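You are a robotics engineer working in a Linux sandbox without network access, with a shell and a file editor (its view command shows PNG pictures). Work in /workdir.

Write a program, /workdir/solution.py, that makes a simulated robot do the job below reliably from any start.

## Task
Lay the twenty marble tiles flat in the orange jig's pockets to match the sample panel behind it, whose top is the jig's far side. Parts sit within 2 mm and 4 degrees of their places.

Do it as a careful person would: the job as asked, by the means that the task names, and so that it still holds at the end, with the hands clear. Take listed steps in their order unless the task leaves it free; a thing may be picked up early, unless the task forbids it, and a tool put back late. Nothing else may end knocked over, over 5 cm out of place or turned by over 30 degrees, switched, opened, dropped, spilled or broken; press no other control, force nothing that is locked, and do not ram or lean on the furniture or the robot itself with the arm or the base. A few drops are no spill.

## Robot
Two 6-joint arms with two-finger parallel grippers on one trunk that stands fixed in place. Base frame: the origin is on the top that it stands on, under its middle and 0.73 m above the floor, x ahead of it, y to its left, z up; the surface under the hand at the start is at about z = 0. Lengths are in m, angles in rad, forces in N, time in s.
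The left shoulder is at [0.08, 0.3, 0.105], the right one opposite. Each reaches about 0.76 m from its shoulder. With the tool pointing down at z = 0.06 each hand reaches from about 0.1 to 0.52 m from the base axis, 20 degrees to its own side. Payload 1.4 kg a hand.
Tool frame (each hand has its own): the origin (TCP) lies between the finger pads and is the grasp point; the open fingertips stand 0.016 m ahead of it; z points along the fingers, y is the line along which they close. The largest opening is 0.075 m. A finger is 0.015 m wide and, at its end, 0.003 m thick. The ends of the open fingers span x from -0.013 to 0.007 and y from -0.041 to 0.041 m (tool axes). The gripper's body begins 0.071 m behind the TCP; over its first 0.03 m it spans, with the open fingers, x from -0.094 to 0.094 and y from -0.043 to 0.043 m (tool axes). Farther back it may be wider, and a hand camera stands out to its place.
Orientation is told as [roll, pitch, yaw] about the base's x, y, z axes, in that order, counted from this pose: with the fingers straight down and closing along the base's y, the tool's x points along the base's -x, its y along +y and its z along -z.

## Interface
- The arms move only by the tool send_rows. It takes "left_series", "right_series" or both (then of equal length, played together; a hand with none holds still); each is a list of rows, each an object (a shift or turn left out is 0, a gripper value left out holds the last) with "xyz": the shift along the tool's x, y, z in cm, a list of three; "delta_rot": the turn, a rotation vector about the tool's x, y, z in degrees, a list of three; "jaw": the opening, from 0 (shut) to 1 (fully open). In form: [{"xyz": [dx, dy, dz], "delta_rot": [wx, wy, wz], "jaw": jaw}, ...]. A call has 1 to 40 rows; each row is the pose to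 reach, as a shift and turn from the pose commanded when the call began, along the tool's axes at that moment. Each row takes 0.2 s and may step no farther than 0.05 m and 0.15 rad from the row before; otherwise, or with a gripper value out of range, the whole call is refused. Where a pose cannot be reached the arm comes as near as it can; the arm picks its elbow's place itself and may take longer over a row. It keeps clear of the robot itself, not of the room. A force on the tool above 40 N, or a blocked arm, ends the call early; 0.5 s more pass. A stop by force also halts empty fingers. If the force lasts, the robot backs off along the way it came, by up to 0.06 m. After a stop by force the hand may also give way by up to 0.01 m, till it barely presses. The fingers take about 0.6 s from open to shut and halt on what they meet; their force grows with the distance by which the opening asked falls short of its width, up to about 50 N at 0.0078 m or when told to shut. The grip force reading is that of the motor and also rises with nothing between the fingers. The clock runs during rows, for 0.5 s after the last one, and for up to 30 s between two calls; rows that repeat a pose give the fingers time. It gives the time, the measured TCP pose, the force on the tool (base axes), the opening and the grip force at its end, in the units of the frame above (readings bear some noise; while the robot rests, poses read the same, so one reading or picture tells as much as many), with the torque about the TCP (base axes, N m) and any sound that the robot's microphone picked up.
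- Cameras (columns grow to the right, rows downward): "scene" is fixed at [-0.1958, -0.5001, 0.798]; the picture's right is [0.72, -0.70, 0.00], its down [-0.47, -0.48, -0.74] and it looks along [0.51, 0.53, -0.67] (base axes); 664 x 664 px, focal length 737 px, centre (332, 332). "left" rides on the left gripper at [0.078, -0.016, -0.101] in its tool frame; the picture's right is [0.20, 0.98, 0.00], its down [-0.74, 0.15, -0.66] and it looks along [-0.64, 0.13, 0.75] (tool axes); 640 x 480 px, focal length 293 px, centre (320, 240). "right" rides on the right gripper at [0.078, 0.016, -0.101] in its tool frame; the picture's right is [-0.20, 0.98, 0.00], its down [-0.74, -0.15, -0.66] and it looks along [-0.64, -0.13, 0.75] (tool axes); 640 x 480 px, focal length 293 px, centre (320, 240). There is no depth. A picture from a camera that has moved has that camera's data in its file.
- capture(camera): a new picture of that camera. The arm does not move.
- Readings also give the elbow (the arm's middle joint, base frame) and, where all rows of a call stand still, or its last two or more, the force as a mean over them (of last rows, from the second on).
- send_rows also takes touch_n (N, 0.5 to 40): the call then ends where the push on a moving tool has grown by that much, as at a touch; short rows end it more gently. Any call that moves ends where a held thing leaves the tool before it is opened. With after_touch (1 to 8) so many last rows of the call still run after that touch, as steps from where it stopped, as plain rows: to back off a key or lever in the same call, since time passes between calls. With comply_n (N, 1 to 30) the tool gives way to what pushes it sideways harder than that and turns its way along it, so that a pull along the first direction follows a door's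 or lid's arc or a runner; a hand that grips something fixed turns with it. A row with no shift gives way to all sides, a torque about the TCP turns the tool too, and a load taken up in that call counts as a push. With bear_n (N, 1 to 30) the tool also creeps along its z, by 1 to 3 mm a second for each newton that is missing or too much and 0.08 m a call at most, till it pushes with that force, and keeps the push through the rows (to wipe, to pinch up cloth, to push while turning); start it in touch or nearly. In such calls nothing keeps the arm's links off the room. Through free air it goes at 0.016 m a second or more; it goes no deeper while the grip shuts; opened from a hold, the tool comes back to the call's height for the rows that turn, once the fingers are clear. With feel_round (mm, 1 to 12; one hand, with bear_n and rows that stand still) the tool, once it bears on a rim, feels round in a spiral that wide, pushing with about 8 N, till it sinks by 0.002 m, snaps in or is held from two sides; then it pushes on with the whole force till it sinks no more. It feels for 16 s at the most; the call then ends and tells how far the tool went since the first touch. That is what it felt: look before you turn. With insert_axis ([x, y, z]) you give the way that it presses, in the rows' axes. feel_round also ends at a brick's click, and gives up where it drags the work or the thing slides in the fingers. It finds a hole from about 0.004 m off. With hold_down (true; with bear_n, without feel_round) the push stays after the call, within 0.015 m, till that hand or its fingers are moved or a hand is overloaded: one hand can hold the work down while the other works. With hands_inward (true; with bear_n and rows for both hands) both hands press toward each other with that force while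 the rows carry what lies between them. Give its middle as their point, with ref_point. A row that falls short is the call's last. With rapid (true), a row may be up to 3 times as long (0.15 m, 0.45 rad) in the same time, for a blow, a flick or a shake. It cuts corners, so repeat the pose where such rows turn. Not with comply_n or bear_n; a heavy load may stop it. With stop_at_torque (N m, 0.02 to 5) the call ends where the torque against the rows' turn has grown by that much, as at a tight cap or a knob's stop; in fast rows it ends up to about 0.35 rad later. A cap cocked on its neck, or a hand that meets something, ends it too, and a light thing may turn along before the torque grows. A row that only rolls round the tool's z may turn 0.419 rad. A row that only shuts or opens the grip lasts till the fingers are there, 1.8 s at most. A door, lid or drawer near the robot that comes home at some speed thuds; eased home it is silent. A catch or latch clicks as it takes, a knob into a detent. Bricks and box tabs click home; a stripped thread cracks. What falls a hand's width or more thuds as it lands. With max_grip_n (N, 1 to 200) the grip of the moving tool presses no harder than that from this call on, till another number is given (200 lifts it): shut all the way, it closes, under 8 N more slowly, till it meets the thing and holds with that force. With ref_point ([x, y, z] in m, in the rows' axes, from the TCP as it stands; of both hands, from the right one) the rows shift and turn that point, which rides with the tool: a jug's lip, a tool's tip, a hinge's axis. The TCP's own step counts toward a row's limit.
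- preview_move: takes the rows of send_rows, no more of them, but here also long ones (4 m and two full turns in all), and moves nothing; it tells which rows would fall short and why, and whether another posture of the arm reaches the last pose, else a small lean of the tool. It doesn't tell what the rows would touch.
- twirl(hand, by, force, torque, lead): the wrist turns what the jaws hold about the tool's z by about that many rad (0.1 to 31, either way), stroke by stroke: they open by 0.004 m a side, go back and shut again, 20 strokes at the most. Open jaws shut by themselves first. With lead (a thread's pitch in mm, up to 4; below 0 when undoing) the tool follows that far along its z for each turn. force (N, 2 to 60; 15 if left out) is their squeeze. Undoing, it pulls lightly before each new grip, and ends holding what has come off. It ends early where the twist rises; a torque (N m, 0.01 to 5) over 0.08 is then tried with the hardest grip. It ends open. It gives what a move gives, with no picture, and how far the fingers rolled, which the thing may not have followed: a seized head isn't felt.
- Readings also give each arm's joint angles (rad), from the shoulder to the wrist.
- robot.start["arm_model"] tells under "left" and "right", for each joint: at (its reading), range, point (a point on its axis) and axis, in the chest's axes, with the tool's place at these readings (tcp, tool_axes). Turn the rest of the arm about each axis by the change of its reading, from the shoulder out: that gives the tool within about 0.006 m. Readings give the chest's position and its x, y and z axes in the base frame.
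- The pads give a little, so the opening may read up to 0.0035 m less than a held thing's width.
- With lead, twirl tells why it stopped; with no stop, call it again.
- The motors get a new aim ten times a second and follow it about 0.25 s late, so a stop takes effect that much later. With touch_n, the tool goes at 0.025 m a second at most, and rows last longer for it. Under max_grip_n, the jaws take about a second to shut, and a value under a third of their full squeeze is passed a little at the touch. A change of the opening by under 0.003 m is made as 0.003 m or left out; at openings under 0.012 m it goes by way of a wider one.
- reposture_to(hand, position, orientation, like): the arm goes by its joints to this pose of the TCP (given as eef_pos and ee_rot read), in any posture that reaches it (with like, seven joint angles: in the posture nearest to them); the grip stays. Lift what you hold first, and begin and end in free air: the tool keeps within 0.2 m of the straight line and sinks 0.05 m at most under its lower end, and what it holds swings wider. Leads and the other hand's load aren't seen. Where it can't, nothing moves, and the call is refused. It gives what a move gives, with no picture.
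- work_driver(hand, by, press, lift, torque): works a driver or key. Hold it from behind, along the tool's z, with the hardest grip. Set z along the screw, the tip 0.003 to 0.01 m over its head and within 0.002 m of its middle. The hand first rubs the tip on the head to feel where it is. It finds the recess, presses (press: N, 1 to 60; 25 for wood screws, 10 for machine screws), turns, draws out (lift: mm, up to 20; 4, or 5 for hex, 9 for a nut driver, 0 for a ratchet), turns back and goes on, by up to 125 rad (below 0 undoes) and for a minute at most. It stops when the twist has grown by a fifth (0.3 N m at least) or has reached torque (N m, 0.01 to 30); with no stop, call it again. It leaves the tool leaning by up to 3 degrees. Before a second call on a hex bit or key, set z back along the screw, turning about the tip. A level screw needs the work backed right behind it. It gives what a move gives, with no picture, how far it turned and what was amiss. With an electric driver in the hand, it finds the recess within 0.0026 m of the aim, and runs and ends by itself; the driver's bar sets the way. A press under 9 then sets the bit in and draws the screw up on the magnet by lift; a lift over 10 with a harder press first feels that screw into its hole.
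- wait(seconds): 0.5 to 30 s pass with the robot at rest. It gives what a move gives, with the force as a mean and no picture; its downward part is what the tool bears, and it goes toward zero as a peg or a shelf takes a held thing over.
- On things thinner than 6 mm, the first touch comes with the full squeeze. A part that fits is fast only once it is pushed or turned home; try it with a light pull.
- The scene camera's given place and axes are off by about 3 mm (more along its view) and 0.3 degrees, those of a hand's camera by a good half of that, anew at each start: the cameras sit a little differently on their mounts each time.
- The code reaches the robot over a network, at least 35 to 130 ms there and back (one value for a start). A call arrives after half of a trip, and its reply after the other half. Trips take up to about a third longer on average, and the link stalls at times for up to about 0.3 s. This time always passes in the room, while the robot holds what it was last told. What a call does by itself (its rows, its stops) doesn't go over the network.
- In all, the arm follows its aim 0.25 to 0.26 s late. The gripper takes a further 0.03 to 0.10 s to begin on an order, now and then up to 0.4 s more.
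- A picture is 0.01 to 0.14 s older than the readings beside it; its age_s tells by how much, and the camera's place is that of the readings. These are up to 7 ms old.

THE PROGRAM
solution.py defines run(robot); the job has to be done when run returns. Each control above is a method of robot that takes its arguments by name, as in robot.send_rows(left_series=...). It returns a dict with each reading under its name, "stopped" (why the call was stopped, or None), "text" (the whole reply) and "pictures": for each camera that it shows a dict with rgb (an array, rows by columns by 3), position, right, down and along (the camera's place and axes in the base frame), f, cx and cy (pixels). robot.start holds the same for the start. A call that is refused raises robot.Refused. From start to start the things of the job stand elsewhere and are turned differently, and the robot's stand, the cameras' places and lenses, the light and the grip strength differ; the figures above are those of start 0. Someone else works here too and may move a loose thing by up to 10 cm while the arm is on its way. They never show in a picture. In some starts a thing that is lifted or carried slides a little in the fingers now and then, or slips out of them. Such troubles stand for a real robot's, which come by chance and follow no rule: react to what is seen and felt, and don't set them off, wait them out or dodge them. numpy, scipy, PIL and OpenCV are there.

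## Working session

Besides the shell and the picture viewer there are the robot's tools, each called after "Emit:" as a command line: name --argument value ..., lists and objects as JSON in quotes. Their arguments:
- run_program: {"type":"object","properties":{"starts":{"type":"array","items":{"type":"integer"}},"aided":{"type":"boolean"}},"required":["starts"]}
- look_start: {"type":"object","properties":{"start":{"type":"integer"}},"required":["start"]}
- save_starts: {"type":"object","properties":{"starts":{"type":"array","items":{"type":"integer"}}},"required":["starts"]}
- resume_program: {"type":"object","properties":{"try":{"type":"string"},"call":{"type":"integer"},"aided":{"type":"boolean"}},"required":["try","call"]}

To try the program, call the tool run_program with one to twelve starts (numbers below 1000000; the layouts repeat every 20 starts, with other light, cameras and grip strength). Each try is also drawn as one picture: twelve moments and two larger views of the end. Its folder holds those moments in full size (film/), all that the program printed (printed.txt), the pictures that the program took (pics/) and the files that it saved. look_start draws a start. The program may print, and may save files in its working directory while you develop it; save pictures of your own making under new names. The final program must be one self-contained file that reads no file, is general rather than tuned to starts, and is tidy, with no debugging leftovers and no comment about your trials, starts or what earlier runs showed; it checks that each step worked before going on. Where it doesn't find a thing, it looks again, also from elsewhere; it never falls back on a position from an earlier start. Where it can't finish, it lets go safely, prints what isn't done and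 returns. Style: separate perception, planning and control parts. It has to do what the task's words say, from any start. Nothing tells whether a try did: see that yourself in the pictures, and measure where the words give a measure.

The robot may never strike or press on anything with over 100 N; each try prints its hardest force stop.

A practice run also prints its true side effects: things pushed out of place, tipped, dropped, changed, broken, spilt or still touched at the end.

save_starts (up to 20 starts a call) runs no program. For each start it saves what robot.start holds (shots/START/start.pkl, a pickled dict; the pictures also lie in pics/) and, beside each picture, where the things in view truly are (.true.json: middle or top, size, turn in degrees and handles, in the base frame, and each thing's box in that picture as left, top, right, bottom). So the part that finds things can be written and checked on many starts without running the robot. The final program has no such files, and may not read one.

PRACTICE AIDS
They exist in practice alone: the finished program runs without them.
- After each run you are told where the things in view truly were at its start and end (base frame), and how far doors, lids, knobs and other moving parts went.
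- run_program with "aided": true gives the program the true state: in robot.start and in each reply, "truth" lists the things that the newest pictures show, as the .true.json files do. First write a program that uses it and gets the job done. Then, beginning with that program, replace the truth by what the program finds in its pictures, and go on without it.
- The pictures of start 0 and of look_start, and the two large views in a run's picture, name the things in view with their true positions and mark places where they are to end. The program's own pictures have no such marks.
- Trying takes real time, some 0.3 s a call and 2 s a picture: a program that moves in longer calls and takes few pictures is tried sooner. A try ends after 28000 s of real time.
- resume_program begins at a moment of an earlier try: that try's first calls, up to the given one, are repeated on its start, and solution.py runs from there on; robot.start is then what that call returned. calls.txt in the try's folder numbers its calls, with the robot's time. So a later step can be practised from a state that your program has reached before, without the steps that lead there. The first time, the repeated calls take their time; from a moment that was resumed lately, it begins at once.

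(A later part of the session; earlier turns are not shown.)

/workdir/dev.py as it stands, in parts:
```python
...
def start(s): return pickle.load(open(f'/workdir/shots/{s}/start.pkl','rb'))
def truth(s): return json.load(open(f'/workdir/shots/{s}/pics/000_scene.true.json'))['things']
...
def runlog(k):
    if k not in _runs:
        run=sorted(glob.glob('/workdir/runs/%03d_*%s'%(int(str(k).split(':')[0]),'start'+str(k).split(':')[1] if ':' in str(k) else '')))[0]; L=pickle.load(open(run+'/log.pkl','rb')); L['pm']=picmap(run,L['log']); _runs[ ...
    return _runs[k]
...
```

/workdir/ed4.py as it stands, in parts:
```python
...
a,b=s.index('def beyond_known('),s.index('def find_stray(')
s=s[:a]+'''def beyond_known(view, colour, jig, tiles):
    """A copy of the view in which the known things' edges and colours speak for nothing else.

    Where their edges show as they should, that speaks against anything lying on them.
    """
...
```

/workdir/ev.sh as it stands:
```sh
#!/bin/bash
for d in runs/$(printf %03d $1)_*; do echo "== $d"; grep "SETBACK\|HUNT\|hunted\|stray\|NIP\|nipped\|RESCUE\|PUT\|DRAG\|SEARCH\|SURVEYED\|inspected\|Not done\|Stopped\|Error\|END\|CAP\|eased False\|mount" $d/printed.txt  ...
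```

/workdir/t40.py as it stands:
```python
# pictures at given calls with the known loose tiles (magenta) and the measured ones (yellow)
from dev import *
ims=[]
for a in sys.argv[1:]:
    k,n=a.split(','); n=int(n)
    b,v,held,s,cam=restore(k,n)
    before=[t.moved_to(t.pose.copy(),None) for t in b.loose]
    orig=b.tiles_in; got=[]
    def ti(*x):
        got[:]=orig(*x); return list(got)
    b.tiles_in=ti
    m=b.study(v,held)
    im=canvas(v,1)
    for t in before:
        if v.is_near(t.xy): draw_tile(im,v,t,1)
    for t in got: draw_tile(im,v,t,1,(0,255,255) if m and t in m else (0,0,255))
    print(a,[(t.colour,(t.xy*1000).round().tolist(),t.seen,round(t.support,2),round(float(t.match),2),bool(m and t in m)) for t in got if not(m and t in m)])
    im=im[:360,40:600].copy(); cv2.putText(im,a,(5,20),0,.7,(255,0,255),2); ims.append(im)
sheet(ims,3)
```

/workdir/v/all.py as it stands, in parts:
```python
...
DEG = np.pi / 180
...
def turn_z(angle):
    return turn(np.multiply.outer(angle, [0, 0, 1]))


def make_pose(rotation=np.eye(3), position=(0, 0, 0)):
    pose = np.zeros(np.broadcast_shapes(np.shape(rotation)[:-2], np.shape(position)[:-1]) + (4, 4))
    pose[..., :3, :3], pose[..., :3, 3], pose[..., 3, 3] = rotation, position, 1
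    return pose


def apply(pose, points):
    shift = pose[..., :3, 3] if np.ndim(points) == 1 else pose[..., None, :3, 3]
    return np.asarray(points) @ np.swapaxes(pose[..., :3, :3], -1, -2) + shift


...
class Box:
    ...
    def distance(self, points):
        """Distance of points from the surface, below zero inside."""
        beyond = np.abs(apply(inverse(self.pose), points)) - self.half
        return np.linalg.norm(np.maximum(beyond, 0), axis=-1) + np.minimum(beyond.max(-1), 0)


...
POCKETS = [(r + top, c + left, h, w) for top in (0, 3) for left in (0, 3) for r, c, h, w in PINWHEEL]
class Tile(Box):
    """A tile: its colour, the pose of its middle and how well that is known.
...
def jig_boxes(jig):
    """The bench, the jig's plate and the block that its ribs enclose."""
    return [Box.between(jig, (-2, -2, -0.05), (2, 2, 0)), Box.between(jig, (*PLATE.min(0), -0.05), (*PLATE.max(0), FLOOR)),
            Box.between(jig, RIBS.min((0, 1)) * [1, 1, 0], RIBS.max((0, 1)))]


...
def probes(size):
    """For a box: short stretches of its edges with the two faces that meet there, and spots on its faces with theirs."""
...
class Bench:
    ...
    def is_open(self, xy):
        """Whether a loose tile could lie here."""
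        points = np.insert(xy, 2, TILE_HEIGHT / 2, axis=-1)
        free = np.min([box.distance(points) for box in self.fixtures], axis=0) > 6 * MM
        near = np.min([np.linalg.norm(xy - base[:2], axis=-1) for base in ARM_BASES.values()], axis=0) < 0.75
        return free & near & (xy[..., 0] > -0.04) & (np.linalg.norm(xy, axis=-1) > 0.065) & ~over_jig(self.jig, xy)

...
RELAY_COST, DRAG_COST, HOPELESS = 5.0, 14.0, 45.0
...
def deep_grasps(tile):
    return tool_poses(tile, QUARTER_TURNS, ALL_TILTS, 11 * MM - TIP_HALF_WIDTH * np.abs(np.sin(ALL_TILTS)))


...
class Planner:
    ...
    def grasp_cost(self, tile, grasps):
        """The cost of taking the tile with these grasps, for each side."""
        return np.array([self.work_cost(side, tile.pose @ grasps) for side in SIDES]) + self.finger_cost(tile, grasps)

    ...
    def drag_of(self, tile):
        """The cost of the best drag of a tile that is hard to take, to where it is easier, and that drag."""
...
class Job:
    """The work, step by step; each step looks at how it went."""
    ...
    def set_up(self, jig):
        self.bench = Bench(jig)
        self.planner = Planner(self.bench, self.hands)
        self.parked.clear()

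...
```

Emit:
run_program --starts '[20,1006,32]'

```text
start 20: the program ran to its end; ended at 950 s after 615 calls; force stops 0; side effects: none; picture: runs/017_start20/film.png
truly, at the start (base frame, m): white marble tile middle [0.368, -0.222, 0.008], turned 147.0 degrees; green marble tile middle [0.298, 0.329, 0.008], turned -26.0 degrees; green marble tile middle [0.288, -0.266, 0.008], turned -105.0 degrees; red marble square middle [0.569, 0.386, 0.008], turned 93.0 degrees; white marble tile middle [0.152, 0.209, 0.008], turned -122.0 degrees; yellow marble square middle [0.161, 0.086, 0.008], turned 0.0 degrees; green marble tile middle [0.36, 0.367, 0.008], turned 91.0 degrees; white marble tile middle [0.171, -0.22, 0.008], turned -69.0 degrees; green marble tile middle [0.218, 0.313, 0.008], turned -73.0 degrees; green marble tile middle [0.385, 0.227, 0.008], turned -88.0 degrees; green marble tile middle [0.353, -0.119, 0.008], turned -100.0 degrees; white marble tile middle [0.286, -0.108, 0.008], turned -78.0 degrees; white marble tile middle [0.44, -0.244, 0.008], turned -89.0 degrees; yellow marble square middle [0.487, 0.235, 0.008], turned 2.0 degrees; green marble tile middle [0.304, 0.247, 0.008], turned -12.0 degrees; red marble square middle [0.49, 0.164, 0.008], turned -163.0 degrees
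truly, at the end (base frame, m): white marble tile middle [0.378, 0.064, 0.016], turned 0.0 degrees; white marble tile middle [0.288, -0.025, 0.016], turned -180.0 degrees; green marble tile middle [0.363, 0.02, 0.016], turned -90.0 degrees; green marble tile middle [0.378, -0.026, 0.016], turned -180.0 degrees; red marble square middle [0.392, 0.095, 0.016], turned 90.0 degrees; white marble tile middle [0.408, 0.126, 0.016], turned 0.0 degrees; yellow marble square middle [0.303, 0.094, 0.016], turned 0.0 degrees; green marble tile middle [0.318, 0.126, 0.016], turned 0.0 degrees; white marble tile middle [0.273, 0.02, 0.016], turned -90.0 degrees; green marble tile middle [0.273, 0.11, 0.016], turned 90.0 degrees; green marble tile middle [0.288, 0.066, 0.016], turned 180.0 degrees; green marble tile middle [0.423, -0.011, 0.016], turned -90.0 degrees; white marble tile middle [0.362, 0.11, 0.016], turned 90.0 degrees; white marble tile middle [0.318, 0.035, 0.016], turned 0.0 degrees; yellow marble square middle [0.393, 0.005, 0.016], turned -1.0 degrees; green marble tile middle [0.333, 0.08, 0.016], turned 90.0 degrees
554 852s]    look inn [0.1, -0.1, 0.3, 0.1, 0.1, 0.0] jig 87/0.99 meas 1 loose 2 
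[554 852s]      doubt 18:+2.4
[559 859s] LAY 0
[561 864s]    look inn [-0.6, -0.4, -1.3, 0.1, 0.3, -0.0] jig 754/0.99 meas 0 loose 1 held 0.70/0.64 [-0.2, -1.0, 0.3, 0.3, -0.1, -0.1]
[566 868s]    look inn [0.3, 0.5, -0.1, 0.1, -0.0, 0.1] jig 725/0.98 meas 0 loose 1 held 0.98/0.77 [0.1, -1.0, 0.3, -0.1, -0.1, -0.1]
[566 868s]   ease from [0.3, 0.7, 8.1, -0.3, -0.1, 0.3]
[567 873s]   eased True [0.0, -0.2, 0.8, -0.5, -0.1, -0.3]
[571 877s]    look inn [0.3, -0.2, -0.6, -0.1, 0.1, -0.0] jig 815/0.98 meas 0 loose 1 
[571 877s]   laid 19 seating 3.3 [-0.4, -0.4, 0.0, 0.0, 0.0, 0.0]
[571 877s] PICK left red [27, 27, 15] [0.583, 0.39, 0.007] yaw 3 tilt 0 w 27 tilt 20 rim True pocket 4
[573 882s]    look inn [0.2, -0.0, 0.6, -0.0, 0.2, 0.0] jig 621/0.99 meas 1 loose 1 
[577 886s]    look inn [0.1, 0.0, 1.1, -0.0, 0.2, 0.0] jig 621/0.99 meas 1 loose 1 
[585 894s]    look inn [0.2, -0.1, 1.1, 0.0, 0.3, 0.0] jig 621/0.99 meas 1 loose 1 
[589 899s] LAY 4
[592 904s]    look inn [1.0, 0.0, -1.1, -0.3, -0.1, -0.0] jig 876/0.95 meas 0 loose 0 held 0.82/0.48 [-0.1, -0.0, -0.5, 0.0, -0.8, -0.0]
[596 908s]    look inn [-0.2, -0.4, 0.7, 0.1, -0.0, -0.0] jig 984/0.96 meas 0 loose 0 held 0.62/0.63 [-0.1, -0.3, -0.5, 0.0, -0.6, 0.0]
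[601 912s]    look inn [0.1, 0.1, -0.1, 0.0, 0.0, 0.0] jig 1002/0.97 meas 0 loose 0 held 0.88/0.66 [0.3, -0.1, -0.3, -0.0, 2.1, 0.0]
[601 912s]   ease from [0.2, 0.7, 8.2, 0.0, 2.4, 0.2]
[602 916s]   eased True [1.3, 0.2, -0.2, 0.3, -0.1, -0.0]
[606 920s]    look inn [0.8, 0.6, -0.4, -0.2, -0.0, -0.0] jig 890/0.95 meas 0 loose 0 
[606 920s]      doubt 4:+1.4
[606 920s]   laid 20 seating 1.4 [-0.8, -0.8, 0.0, 0.0, 0.0, 1.2]
[606 920s] INSPECT
[608 925s]    look inn [-0.3, 0.3, -0.8, 0.0, 0.1, -0.0] jig 903/0.98 meas 0 loose 0 
[608 925s]      doubt 11:-1.8 12:+0.1 13:+1.6 14:-0.7 10:-1.9 8:+0.4 3:-1.1 5:+0.9 9:+0.7 19:+0.5 2:+1.3 17:-1.5 16:-0.2 7:-1.3 15:-0.8 6:+0.4 18:+1.6 1:-0.6 0:+1.1 4:+0.8
[610 933s]    look inn [0.5, -1.9, -0.7, 0.1, 0.0, -0.1] jig 975/0.98 meas 0 loose 0 
[610 933s]      doubt 14:+0.7 10:-1.5 8:+2.0 5:+2.2 19:+0.2 17:+0.2
[612 940s]    look inn [0.9, 0.4, -1.2, 0.1, -0.0, 0.1] jig 966/0.96 meas 0 loose 0 
[612 940s]      doubt 17:+1.6
[614 945s]    look inn [-0.8, 1.1, -1.0, -0.1, -0.3, -0.0] jig 563/0.97 meas 0 loose 0 
[614 945s]   inspected 8 5 6 6 4 3 9 5 4 4 6 5 9 11 5 9 9 6 7 3
All twenty tiles lie in their pockets.
[615 950s] END cpu 135

start 1006: the program ran to its end; ended at 1672 s after 839 calls; force stops 0; side effects: none; picture: runs/017_start1006/film.png
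truly, at the start (base frame, m): white marble tile middle [0.216, -0.086, 0.008], turned -62.0 degrees; white marble tile middle [0.364, -0.219, 0.008], turned -90.0 degrees; green marble tile middle [0.311, 0.315, 0.008], turned -98.0 degrees; green marble tile middle [0.308, -0.224, 0.008], turned -91.0 degrees; red marble square middle [0.679, 0.236, 0.008], turned -167.0 degrees; white marble tile middle [0.218, 0.18, 0.008], turned -115.0 degrees; yellow marble square middle [0.6, -0.125, 0.008], turned 164.0 degrees; green marble tile middle [0.369, 0.337, 0.008], turned -83.0 degrees; white marble tile middle [0.108, -0.167, 0.008], turned 132.0 degrees; green marble tile middle [0.192, 0.3, 0.008], turned -76.0 degrees; green marble tile middle [0.366, 0.262, 0.008], turned -85.0 degrees; green marble tile middle [0.363, -0.125, 0.008], turned -92.0 degrees; white marble tile middle [0.3, -0.122, 0.008], turned -112.0 degrees; white marble tile middle [0.514, -0.193, 0.008], turned -77.0 degrees; yellow marble square middle [0.495, 0.334, 0.008], turned 0.0 degrees; green marble tile middle [0.29, 0.221, 0.008], turned -93.0 degrees
truly, at the end (base frame, m): white marble tile middle [0.273, 0.021, 0.016], turned 90.0 degrees; white marble tile middle [0.288, -0.026, 0.016], turned -180.0 degrees; green marble tile middle [0.333, 0.08, 0.016], turned 90.0 degrees; green marble tile middle [0.378, -0.025, 0.016], turned 0.0 degrees; white marble tile middle [0.363, 0.11, 0.016], turned -90.0 degrees; yellow marble square middle [0.393, 0.005, 0.016], turned -180.0 degrees; green marble tile middle [0.318, 0.126, 0.016], turned -180.0 degrees; white marble tile middle [0.423, 0.08, 0.016], turned -90.0 degrees; green marble tile middle [0.273, 0.111, 0.016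], turned -90.0 degrees; green marble tile middle [0.362, 0.02, 0.016], turned 90.0 degrees; green marble tile middle [0.423, -0.01, 0.016], turned -90.0 degrees; white marble tile middle [0.317, 0.035, 0.016], turned 180.0 degrees; white marble tile middle [0.378, 0.065, 0.016], turned 1.0 degrees; yellow marble square middle [0.303, 0.095, 0.016], turned -90.0 degrees; green marble tile middle [0.288, 0.064, 0.016], turned -180.0 degrees; red marble square middle [0.393, 0.096, 0.016], turned 90.0 degrees
 
[764 1432s]    look inn [2.6, 0.8, 0.3, -0.1, 0.2, -0.0] jig 338/0.99 meas 0 loose 1 
[766 1436s]    look inn [-0.9, 0.4, -0.4, 0.1, -0.1, -0.0] jig 332/0.98 meas 0 loose 1 
[768 1439s]    look inn [0.9, 0.5, -0.2, -0.2, 0.1, 0.1] jig 806/0.99 meas 0 loose 1 
[771 1452s]    look inn [-0.9, 0.7, -0.9, -0.1, -0.2, 0.0] jig 285/1.00 meas 0 loose 1 
[774 1464s]    look inn [-0.1, -0.1, -0.1, -0.0, -0.0, 0.0] jig 0/0.00 meas 0 loose 1 
[777 1470s]    look inn [0.0, 0.0, 0.0, 0.0, 0.0, 0.0] jig 0/0.00 meas 0 loose 1 
[780 1478s]    look inn [2.5, 0.6, 0.1, 0.0, 0.1, 0.1] jig 65/1.00 meas 0 loose 1 
[782 1486s]    look inn [0.0, 0.0, 0.0, 0.0, 0.0, 0.0] jig 0/0.00 meas 0 loose 1 
[785 1498s]    look inn [0.0, 0.0, 0.0, 0.0, 0.0, 0.0] jig 0/0.00 meas 0 loose 1 
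[788 1508s]    look inn [0.0, 0.0, 0.0, 0.0, 0.0, 0.0] jig 0/0.00 meas 0 loose 1 
[791 1518s]    look inn [0.0, 0.0, 0.0, 0.0, 0.0, 0.0] jig 0/0.00 meas 0 loose 1 
[794 1526s]    look inn [-0.1, 0.1, 0.2, -0.0, -0.0, 0.0] jig 0/0.00 meas 1 loose 1 
[796 1530s]    look inn [0.0, 0.0, 0.0, 0.0, 0.0, 0.0] jig 0/0.00 meas 0 loose 1 
[798 1534s]    look inn [0.0, 0.0, 0.0, 0.0, 0.0, 0.0] jig 0/0.00 meas 0 loose 1 
[801 1543s]    look inn [0.0, 0.0, 0.0, 0.0, 0.0, 0.0] jig 0/0.00 meas 0 loose 1 
[803 1549s]    look inn [0.0, 0.0, 0.0, 0.0, 0.0, 0.0] jig 0/0.00 meas 0 loose 1 
[805 1556s]    look inn [0.0, 0.0, 0.0, 0.0, 0.0, 0.0] jig 0/0.00 meas 0 loose 1 
[808 1566s]    look inn [0.0, 0.0, 0.0, 0.0, 0.0, 0.0] jig 0/0.00 meas 0 loose 1 
[811 1576s]    look inn [0.0, 0.0, 0.0, 0.0, 0.0, 0.0] jig 0/0.00 meas 0 loose 1 
[814 1585s]    look inn [0.0, 0.0, 0.0, 0.0, 0.0, 0.0] jig 0/0.00 meas 0 loose 1 
[817 1594s]    look inn [0.0, 0.0, 0.0, 0.0, 0.0, 0.0] jig 0/0.00 meas 0 loose 1 
[819 1602s]    look inn [0.0, 0.0, 0.0, 0.0, 0.0, 0.0] jig 0/0.00 meas 0 loose 1 
[821 1609s]    look inn [0.0, 0.0, 0.0, 0.0, 0.0, 0.0] jig 0/0.00 meas 0 loose 1 
[824 1625s]    look inn [-0.0, -0.4, 0.3, 0.0, 0.0, 0.0] jig 0/0.00 meas 0 loose 1 
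[827 1636s]    look inn [0.0, 0.0, 0.0, 0.0, 0.0, 0.0] jig 0/0.00 meas 0 loose 1 
[829 1642s]    look inn [0.0, 0.0, 0.0, 0.0, 0.0, 0.0] jig 0/0.00 meas 0 loose 1 
[832 1651s]    look inn [0.0, 0.0, 0.0, 0.0, 0.0, 0.0] jig 0/0.00 meas 0 loose 1 
[835 1660s]    look inn [0.0, 0.0, 0.0, 0.0, 0.0, 0.0] jig 0/0.00 meas 0 loose 1 
[838 1668s]    look inn [0.0, 0.0, 0.0, 0.0, 0.0, 0.0] jig 0/0.00 meas 0 loose 1 
Not done: no red tile lies flat in the pocket at row 5, column 5
[839 1672s] END cpu 202

start 32: the program ran to its end; ended at 819 s after 522 calls; force stops 0; side effects: none; picture: runs/017_start32/film.png
truly, at the start (base frame, m): white marble tile middle [0.177, -0.055, 0.008], turned -102.0 degrees; white marble tile middle [0.354, -0.149, 0.008], turned -106.0 degrees; green marble tile middle [0.345, 0.484, 0.008], turned -84.0 degrees; green marble tile middle [0.301, -0.175, 0.008], turned -85.0 degrees; red marble square middle [0.188, 0.369, 0.008], turned -130.0 degrees; white marble tile middle [0.177, 0.275, 0.008], turned -179.0 degrees; yellow marble square middle [0.453, 0.008, 0.008], turned -41.0 degrees; green marble tile middle [0.322, 0.42, 0.008], turned 7.0 degrees; white marble tile middle [0.223, -0.166, 0.008], turned -114.0 degrees; green marble tile middle [0.246, 0.343, 0.008], turned -81.0 degrees; green marble tile middle [0.369, -0.031, 0.008], turned -84.0 degrees; white marble tile middle [0.159, 0.062, 0.008], turned 107.0 degrees; white marble tile middle [0.446, -0.169, 0.008], turned -91.0 degrees; yellow marble square middle [0.493, 0.243, 0.008], turned 148.0 degrees; green marble tile middle [0.378, 0.339, 0.008], turned -82.0 degrees; red marble square middle [0.151, 0.152, 0.008], turned 50.0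 degrees
truly, at the end (base frame, m): white marble tile middle [0.318, 0.135, 0.016], turned 0.0 degrees; white marble tile middle [0.287, 0.075, 0.016], turned 180.0 degrees; green marble tile middle [0.318, 0.225, 0.016], turned 180.0 degrees; green marble tile middle [0.378, 0.075, 0.016], turned -180.0 degrees; red marble square middle [0.393, 0.195, 0.016], turned 180.0 degrees; white marble tile middle [0.363, 0.21, 0.016], turned -91.0 degrees; yellow marble square middle [0.393, 0.105, 0.016], turned -90.0 degrees; green marble tile middle [0.333, 0.18, 0.016], turned 91.0 degrees; white marble tile middle [0.273, 0.12, 0.016], turned -90.0 degrees; green marble tile middle [0.272, 0.21, 0.016], turned -90.0 degrees; green marble tile middle [0.288, 0.166, 0.016], turned 180.0 degrees; green marble tile middle [0.424, 0.089, 0.016], turned -90.0 degrees; white marble tile middle [0.377, 0.165, 0.016], turned 0.0 degrees; white marble tile middle [0.333, 0.09, 0.016], turned -90.0 degrees; yellow marble square middle [0.303, 0.195, 0.016], turned -180.0 degrees; green marble tile middle [0.362, 0.121, 0.016], turned 90.0 degrees
bt 16:+1.7
[472 732s]    look inn [0.0, 0.0, 0.0, 0.0, 0.0, -0.0] jig 665/0.93 meas 0 loose 2 
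[472 732s]      doubt 16:+1.7
[474 736s] LAY 7
[476 740s]    look inn [0.4, -0.2, -0.2, 0.3, 0.0, 0.0] jig 736/0.96 meas 0 loose 1 held 0.80/0.54 [1.8, 0.2, -0.7, 0.0, 0.9, 0.2]
[480 744s]    look inn [0.6, 0.1, 0.0, -0.0, 0.1, -0.0] jig 859/0.98 meas 0 loose 1 held 0.86/0.55 [1.1, 0.6, 0.1, -0.1, 1.3, -0.2]
[482 745s]    look inn [-0.2, -0.1, 0.0, 0.0, 0.0, 0.0] jig 844/0.96 meas 0 loose 1 held 0.86/0.55 [1.0, 0.6, 0.1, -0.1, 1.5, -0.3]
[482 745s]   ease from [-0.4, 0.1, 8.3, -0.1, 0.2, -0.0]
[483 750s]   eased True [-0.9, 0.6, 1.1, 0.2, -0.0, -0.0]
[487 754s]    look inn [0.6, 0.1, -0.2, 0.0, -0.1, -0.0] jig 818/0.98 meas 0 loose 1 
[487 754s]   laid 19 seating 2.6 [-0.4, 0.4, 0.0, 0.0, 0.0, 1.2]
[487 754s] PICK left white [57, 27, 15] [0.181, 0.273, 0.007] yaw 1 tilt 0 w 27 tilt 20 rim True pocket 3
[490 764s]    look inn [0.4, -1.3, -1.6, -0.1, -0.1, -0.1] jig 104/1.00 meas 1 loose 1 
[493 768s]    look inn [0.4, -0.7, -0.8, -0.0, -0.1, -0.0] jig 32/1.00 meas 1 loose 1 
[497 772s]    look inn [-0.1, -0.2, 0.0, 0.0, -0.1, -0.0] jig 19/1.00 meas 1 loose 1 
[501 778s] LAY 3
[503 782s]    look inn [0.0, -0.5, -0.2, 0.2, 0.3, 0.1] jig 831/0.97 meas 0 loose 0 held 0.97/0.57 [0.5, -0.5, 1.4, -1.2, -0.0, 0.3]
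[508 786s]    look inn [0.4, -0.1, 0.1, 0.1, 0.1, 0.1] jig 865/0.98 meas 0 loose 0 held 0.98/0.69 [-0.1, -0.1, 0.1, 1.6, 0.0, 0.0]
[510 788s]    look inn [-0.0, 0.3, 0.3, -0.0, -0.0, 0.1] jig 915/0.97 meas 0 loose 0 held 1.00/0.71 [-0.0, -0.1, 0.4, 1.8, 0.1, -0.1]
[510 788s]   ease from [0.1, 0.5, 8.1, 0.2, 0.1, -0.2]
[511 793s]   eased True [0.7, -0.0, 3.1, -0.3, -0.2, -0.2]
[515 796s]    look inn [0.6, 0.4, -0.7, -0.0, 0.1, 0.0] jig 914/0.99 meas 0 loose 0 
[515 796s]      doubt 3:+1.5
[515 796s]   laid 20 seating 1.5 [0.0, 0.0, 0.0, 0.0, 0.0, -1.2]
[515 796s] INSPECT
[517 799s]    look inn [-0.1, 0.4, 0.2, -0.0, -0.2, 0.0] jig 794/0.99 meas 0 loose 0 
[517 799s]      doubt 19:+0.6 12:+0.3 0:+0.2 5:+0.9 8:+1.5 15:+1.7 11:+1.2 2:-1.1 10:-0.8 13:+0.3 14:+0.0 4:+0.8 6:+1.2 1:+0.7 9:+1.2 17:-2.3 18:+2.2 16:+1.2 7:-2.5 3:+1.4
[519 807s]    look inn [0.2, -0.6, 0.3, 0.1, 0.1, -0.0] jig 957/0.97 meas 0 loose 0 
[519 807s]      doubt 19:+1.7 17:-0.4 7:+2.2
[521 814s]    look inn [0.6, -0.2, -0.8, -0.0, -0.0, 0.0] jig 958/0.97 meas 0 loose 0 
[521 814s]   inspected 7 6 6 9 5 3 8 6 6 5 8 6 6 10 7 11 10 4 6 6
All twenty tiles lie in their pockets.
[522 820s] END cpu 113
```

```bash
cd /workdir; ./ev.sh 17 200; grep -h "ANCHOR\|align" runs/017_*/printed.txt; python - <<'E'
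from dev import *
for s in (6,1006):
    print(s,[(t['name'][:3],t['centre'][:2],t['yaw']) for t in truth(s) if 'square' in t['name']])
E
```

```text
== runs/017_start1006
[0 0s]    mount left 0.72 [-2.7, -0.4, 1.4, -0.0, -0.0, 0.0]
[0 0s]    mount right 0.84 [0.4, -0.6, -1.7, 0.1, -0.0, -0.1]
[11 24s]    mount right 0.84 [0.4, -0.6, -1.7, 0.1, -0.0, -0.1]
[16 38s]    mount left 0.72 [-2.7, -0.4, 1.4, -0.0, -0.0, 0.0]
[18 40s] SURVEYED [0.35 0.04] -3.0 wwwwrggggyggggywwwwr 11
[21 63s] SETBACK a white tile isn't where it was
[125 237s] SETBACK a green tile isn't where it was
[272 483s] SETBACK a green tile isn't where it was
[402 678s] SETBACK the fingers didn't get hold of a white tile
[432 720s] NIP [] white [57, 27, 15] [0.321, 0.028, 0.015] yaw -3 tilt 0 -5.4 [1.9, -0.1, 2.6, -0.3, -4.9, 0.0]
[444 741s]   nipped 3.1 [True] [-0.4, 0.0, 0.0, 0.0, 0.0, 0.0]
[525 861s]   eased False [1.3, 1.2, 5.1, 0.4, -0.9, 0.6]
[535 873s] DRAG right yellow [27, 27, 15] [0.594, -0.146, 0.008] yaw 71 tilt 0 [-0.06  0.    0.  ] tilt 30
[547 899s] SETBACK a yellow tile isn't where it was
[573 935s] SEARCH ['red [27, 27, 15] [0.692, 0.211, 0.008] yaw 12 tilt 0']
[587 983s] DRAG left red [27, 27, 15] [0.689, 0.213, 0.008] yaw 10 tilt 0 [-0.05  0.03  0.  ] tilt 40
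[589 986s] SETBACK a red tile isn't where it was
[589 986s] SEARCH []
[602 1021s] SETBACK the left hand has no clear way
[617 1059s] HUNT red [27, 27, 15] [0.689, 0.213, 0.008] yaw 10 tilt 0 0.13
[620 1066s]   hunted True
[620 1066s] HUNT white [57, 27, 15] [0.425, 0.242, 0.008] yaw 109 tilt 0 0.13
[624 1079s]    stray 2 ('white [27, 15, 57] [0.428, 0.114, 0.052] yaw 132 tilt 7', np.float64(-0.39)) cpu 3.0
[626 1086s]    stray 3 ('white [27, 15, 57] [0.435, 0.114, 0.05] yaw 13 tilt 15', np.float64(-0.29)) cpu 3.8
[626 1086s]   hunted False
[645 1144s] SETBACK the left hand fell short
[676 1189s]   eased False [2.3, -3.7, 5.4, -0.4, -0.9, -0.3]
[685 1200s] SEARCH ['red [27, 27, 15] [0.727, 0.161, 0.007] yaw 12 tilt 0']
Not done: no red tile lies flat in the pocket at row 5, column 5
[839 1672s] END cpu 202
== runs/017_start20
[0 0s]    mount left 0.85 [1.9, -1.5, -1.8, -0.0, -0.0, 0.0]
[0 0s]    mount right 0.83 [-0.0, -1.2, -1.9, -0.0, -0.0, 0.0]
[11 25s]    mount right 0.83 [-0.0, -1.2, -1.9, -0.0, -0.0, 0.0]
[17 41s]    mount left 0.85 [1.9, -1.5, -1.8, -0.0, -0.0, 0.0]
[19 43s] SURVEYED [0.36 0.05] -0.03 wwwwrggggyggggywwwwr 9
[107 204s] NIP [] green [57, 27, 15] [0.286, 0.113, 0.016] yaw 90 tilt 0 -2.8 [-0.3, 0.4, 2.4, 0.0, 10.6, 0.0]
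[119 221s]   nipped -0.7 [False] [-1.7, 1.7, 5.0, 0.0, 0.0, 0.0]
[197 336s] NIP [] yellow [27, 27, 15] [0.316, 0.098, 0.016] yaw 0 tilt 0 -2.6 [1.1, -0.0, 2.5, -0.0, -11.1, 0.0]
[209 348s]   nipped 0.3 [True] [-0.0, -0.4, 0.0, 0.0, 0.0, 0.0]
[333 533s]   eased False [1.7, -0.5, 5.1, -0.2, -0.3, 0.0]
[400 638s]   eased False [1.5, 0.2, 5.6, -0.1, -0.4, 0.1]
[541 835s]   eased False [1.1, -1.7, 5.1, -0.4, -0.2, -0.6]
[614 945s]   inspected 8 5 6 6 4 3 9 5 4 4 6 5 9 11 5 9 9 6 7 3
[615 950s] END cpu 135
== runs/017_start32
[0 0s]    mount left 0.77 [0.6, -0.5, -0.8, -0.0, -0.0, 0.0]
[0 0s]    mount right 0.84 [-0.9, -1.3, 2.2, -0.1, -0.0, 0.1]
[5 14s]    mount right 0.84 [-0.9, -1.3, 2.2, -0.1, -0.0, 0.1]
[10 30s]    mount left 0.82 [0.6, -0.4, -0.7, -0.0, -0.1, 0.1]
[12 31s] SURVEYED [0.35 0.15] -0.08 wwwwrggggyggggywwwwr 20
[521 814s]   inspected 7 6 6 9 5 3 8 6 6 5 8 6 6 10 7 11 10 4 6 6
[522 820s] END cpu 113
[11 24s]    align inn [-9.9, -7.4, -1.9, -0.5, -0.9, -4.8] 295 1.0
[13 26s]    align inn [-0.2, 0.5, 0.4, -0.1, -0.0, 0.1] 359 1.0
[16 38s]    align inn [-2.0, -5.3, -2.0, 0.7, 0.9, -0.1] 310 1.0
[18 40s]    align inn [1.2, 0.6, 0.3, -0.0, 0.0, 0.1] 347 1.0
[18 40s] ANCHOR [0.34 0.04] [array([ 0.2, -3.5]), array([-19.9,   7.9])]
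[11 25s]    align inn [18.8, 12.5, -3.4, 1.7, 0.1, -1.3] 300 1.0
[13 27s]    align inn [0.8, -1.1, -0.1, -0.0, 0.0, -0.0] 367 0.98
[17 41s]    align inn [22.2, 16.1, 5.8, -1.4, -2.9, 2.9] 296 0.99
[19 43s]    align inn [-0.7, 0.3, -1.2, 0.2, -0.2, 0.1] 383 1.0
[19 43s] ANCHOR [0.37 0.06] [array([ 7.2, 11.1]), array([17.7, 13.5])]
[5 14s]    align inn [-10.0, 4.2, -2.4, 0.1, -2.2, -0.2] 272 0.89
[7 20s]    align inn [-0.4, -2.3, -1.7, 0.0, -0.3, -0.1] 381 0.98
[10 30s]    align inn [-4.1, 3.4, 3.9, -1.5, -0.4, 1.2] 289 1.0
[12 31s]    align inn [-0.7, -0.1, 0.1, -0.1, -0.0, -0.0] 356 1.0
[12 31s] ANCHOR [0.34 0.15] [array([-5.6, -0.7]), array([-11. ,  -1.7])]
6 [('red', [0.679, 0.236], -167.0), ('yel', [0.6, -0.125], 164.0), ('yel', [0.495, 0.334], 0.0)]
1006 [('red', [0.679, 0.236], -167.0), ('yel', [0.6, -0.125], 164.0), ('yel', [0.495, 0.334], 0.0)]
```

```bash
cd /workdir; awk -F'[][ ]' '($2>=570 && $2<=622)' runs/017_start1006/printed.txt | grep -v doubt | cut -c1-150; python - <<'E'
from dev import *
L=runlog('17:1006')
print([n for n,(a,kw,r) in enumerate(L['log'],1) if a=='capture' and kw['camera']=='scene'])
E
python t40.py 17:1006,587 17:1006,589 17:1006,620; cp v/a.png v/b.png; python - <<'E'
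from dev import *
L=runlog('17:1006')
ns=[n for n,(a,kw,r) in enumerate(L['log'],1) if a=='capture' and kw['camera']=='scene' and n>500][:3]
top=cv2.imread('v/b.png'); row=np.hstack([cv2.resize(cv2.imread(L['pm'][n])[150:400,250:600],(560,400),interpolation=cv2.INTER_CUBIC) for n in ns])
cv2.imwrite('v/a.png',np.vstack([top,row]))
E
```

```text
[573 935s]    look inn [0.0, 0.1, -0.0, -0.0, 0.0, -0.0] jig 808/0.98 meas 0 loose 1 
[573 935s]   laid 18 seating 1.8 [0.0, 0.4, 0.0, 0.0, 0.0, 1.2]
[573 935s] SEARCH ['red [27, 27, 15] [0.692, 0.211, 0.008] yaw 12 tilt 0']
[575 943s]    look inn [0.0, -0.0, 0.0, -0.0, -0.0, -0.0] jig 295/0.45 meas None loose 1 
[577 951s]    look inn [0.0, 0.0, 0.0, 0.0, 0.0, 0.0] jig 0/0.00 meas 0 loose 1 
[580 959s]    look inn [-0.3, 0.4, -2.9, -0.0, -0.1, 0.0] jig 0/0.00 meas 0 loose 1 
[582 967s]    look inn [0.0, 0.0, 0.0, 0.0, 0.0, 0.0] jig 0/0.00 meas 0 loose 1 
[584 974s]    look inn [0.0, 0.0, 0.0, 0.0, 0.0, 0.0] jig 0/0.00 meas 0 loose 1 
[587 983s]    look inn [-0.4, 0.3, 1.5, -0.1, -0.0, -0.0] jig 0/0.00 meas 1 loose 1 
[587 983s] DRAG left red [27, 27, 15] [0.689, 0.213, 0.008] yaw 10 tilt 0 [-0.05  0.03  0.  ] tilt 40
[589 986s]    look inn [0.1, -0.1, -0.4, -0.0, 0.0, 0.0] jig 0/0.00 meas 0 loose 0 
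[589 986s] SETBACK a red tile isn't where it was
[589 986s] SEARCH []
[591 991s]    look inn [0.0, -0.0, 0.0, -0.0, -0.0, -0.0] jig 296/0.44 meas None loose 0 
[593 998s]    look inn [0.0, 0.0, 0.0, 0.0, 0.0, 0.0] jig 149/0.38 meas 0 loose 0 
[595 1002s]    look inn [0.0, 0.0, 0.0, 0.0, 0.0, 0.0] jig 83/0.33 meas 0 loose 0 
[597 1007s]    look inn [0.0, 0.0, 0.0, 0.0, 0.0, 0.0] jig 37/0.35 meas 0 loose 0 
[599 1009s]    look inn [0.0, 0.0, 0.0, 0.0, 0.0, 0.0] jig 37/0.35 meas 0 loose 0 
[602 1021s]    look inn [-0.2, -0.3, -0.9, 0.2, -0.2, 0.0] jig 37/0.35 meas 0 loose 0 
[602 1021s] SETBACK the left hand has no clear way
[604 1030s]    look inn [0.0, 0.0, 0.0, 0.0, 0.0, 0.0] jig 19/0.37 meas 0 loose 0 
[607 1037s]    look inn [0.0, 0.0, 0.0, 0.0, 0.0, 0.0] jig 19/0.37 meas 0 loose 0 
[610 1045s]    look inn [0.0, 0.0, 0.0, 0.0, 0.0, 0.0] jig 0/0.00 meas 0 loose 0 
[613 1052s]    look inn [0.0, 0.0, 0.0, 0.0, 0.0, 0.0] jig 0/0.00 meas 0 loose 0 
[615 1056s]    look inn [0.0, 0.0, 0.0, 0.0, 0.0, 0.0] jig 0/0.00 meas 0 loose 0 
[617 1059s]    look inn [0.0, 0.0, 0.0, 0.0, 0.0, 0.0] jig 0/0.00 meas 0 loose 0 
[617 1059s] HUNT red [27, 27, 15] [0.689, 0.213, 0.008] yaw 10 tilt 0 0.13
[620 1066s]    look inn [-0.1, 0.0, 0.2, 0.0, -0.0, -0.0] jig 0/0.00 meas 1 loose 1 
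[620 1066s]   hunted True
[620 1066s] HUNT white [57, 27, 15] [0.425, 0.242, 0.008] yaw 109 tilt 0 0.13
[622 1073s]    look inn [1.4, 0.7, 0.2, -0.2, -0.1, 0.0] jig 252/0.98 meas 0 loose 1 
[3, 9, 575, 591, 628, 687, 762]
17:1006,587 []
17:1006,589 [('red', [689.0, 212.0], 62, np.float64(0.26), -0.22, False)]
17:1006,620 []
```

View /workdir/v/a.png

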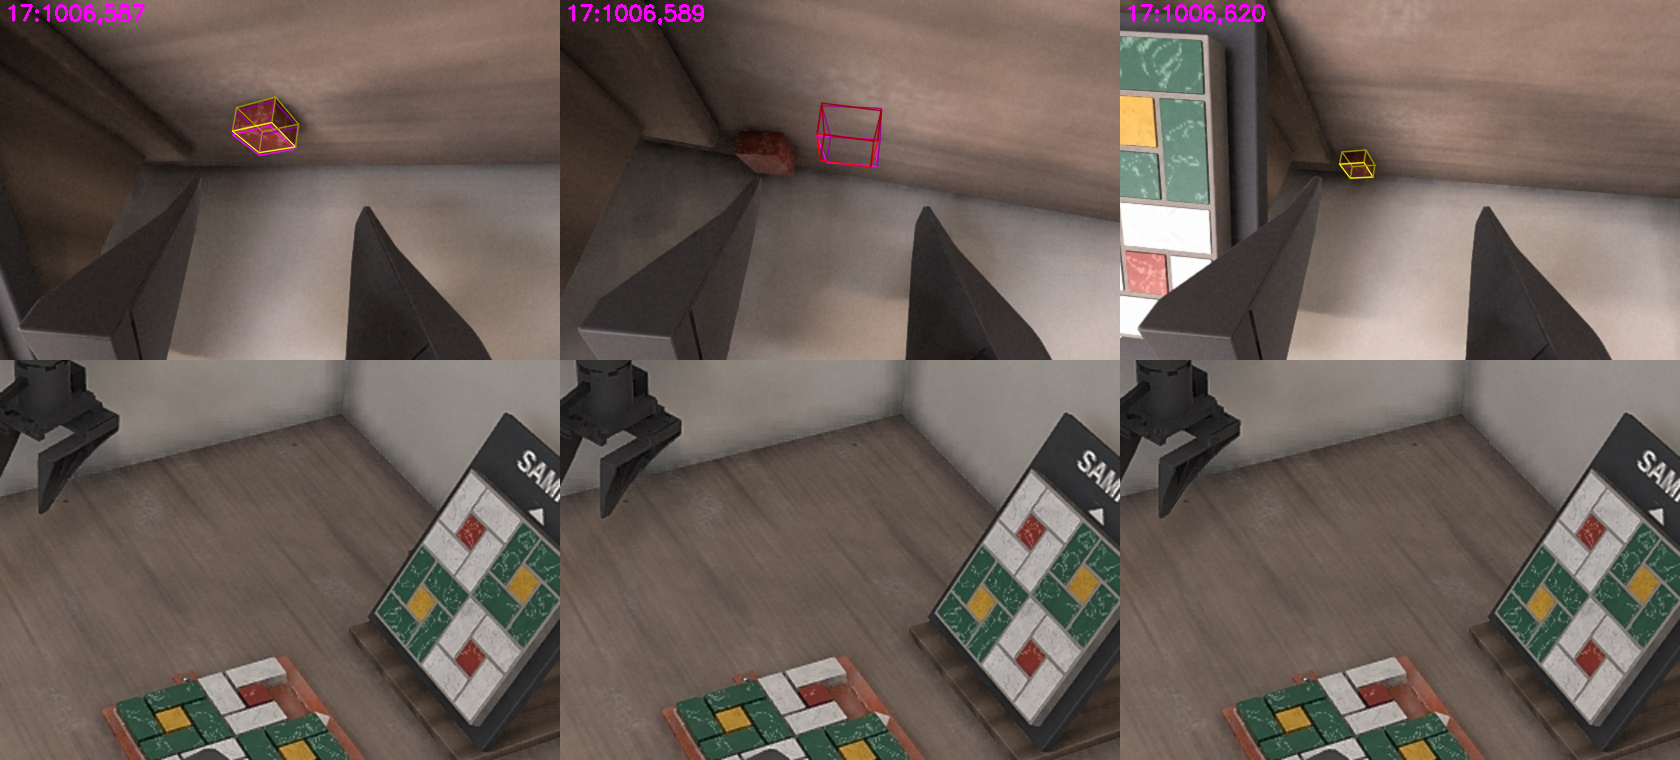

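```bash
cd /workdir; cat > t45.py <<'E'
# map of what the planner can do for a lone tile at each place
from dev import *
class R: pass
PAT=dict(zip(POCKETS,[dict(w='white',g='green',r='red',y='yellow')[c] for c in 'wwwwrggggyggggywwwwr']))
jy=float(sys.argv[1]); col=sys.argv[2]; step=float(sys.argv[3])
r=R(); r.start=start(0); job=Job(r); job.set_up(make_pose(position=(0.348,jy,0))); b=job.bench; pl=job.planner; b.pattern=PAT; b.bare=b.open.copy()
rng=np.random.default_rng(1); t0=time.time(); worst=0
ys=np.arange(jy+.46,jy-.57,-step)
print('      '+''.join('%-5d'%round(y*100) if k%5==0 else '' for k,y in enumerate(ys)))
for x in np.arange(0.72,-0.03,-step):
    row=''
    for y in ys:
        t=Tile(col,make_pose(turn_z(rng.uniform(0,np.pi)),(x,y,.0075)))
        solids=b.fixtures+jig_boxes(b.jig)[1:]
        if min(s.distance(apply(t.pose,probes(t.size)[2])).min() for s in solids)<.003 or np.hypot(x,y)<.075: row+=' '; continue
        if not b.is_open(t.xy): row+='o'; continue
        b.loose=[t]
        c=pl.grasp_cost(t,deep_grasps(t)).min()
        if c<9: row+='.'; continue
        t1=time.time(); cost,d=pl.drag_of(t); worst=max(worst,time.time()-t1)
        row+='+' if c+6<cost else ('X' if cost>=HOPELESS else str(round(np.arccos(min(1,-d.press[2,2]))/DEG)//10))
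    print('%5.2f '%x+row,flush=True)
print(time.time()-t0,worst)
E
timeout 570 python t45.py 0.05 red 0.03
```

```text
      51   36   21   6    -9   -24  -39  
 0.72                                    
 0.69 XXXXXX4.4XX         XXXXXXXXXXXXXXX
 0.66 X44.......X         X.4XXXXXXXXXXXX
 0.63 X4.........         X.34X          
 0.60 X3........3         33.33          
 0.57 .3.........         ...2.          
 0.54 3..........         ....2          
 0.51 3........................          
 0.48 ..............................0.000
 0.45 ............        ........       
 0.42 3...........        ........       
 0.39 ............        ........       
 0.36 ............        ........       
 0.33 3...........        ........       
 0.30 3...........        ........       
 0.27 ............        ........       
 0.24 ............        ........       
 0.21 4..................................
 0.18 ...................................
 0.15 ............................210....
 0.12 4..0.XXXX.................XXXX1....
 0.09 4.3X        ...........        ....
 0.06 42XX        ....   .....       ....
 0.03 X3XX       ....     ....       ....
-0.00 XX.XXXXXXX2....     ....2+XXXXX....
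46.33989381790161 0.7457020282745361
```

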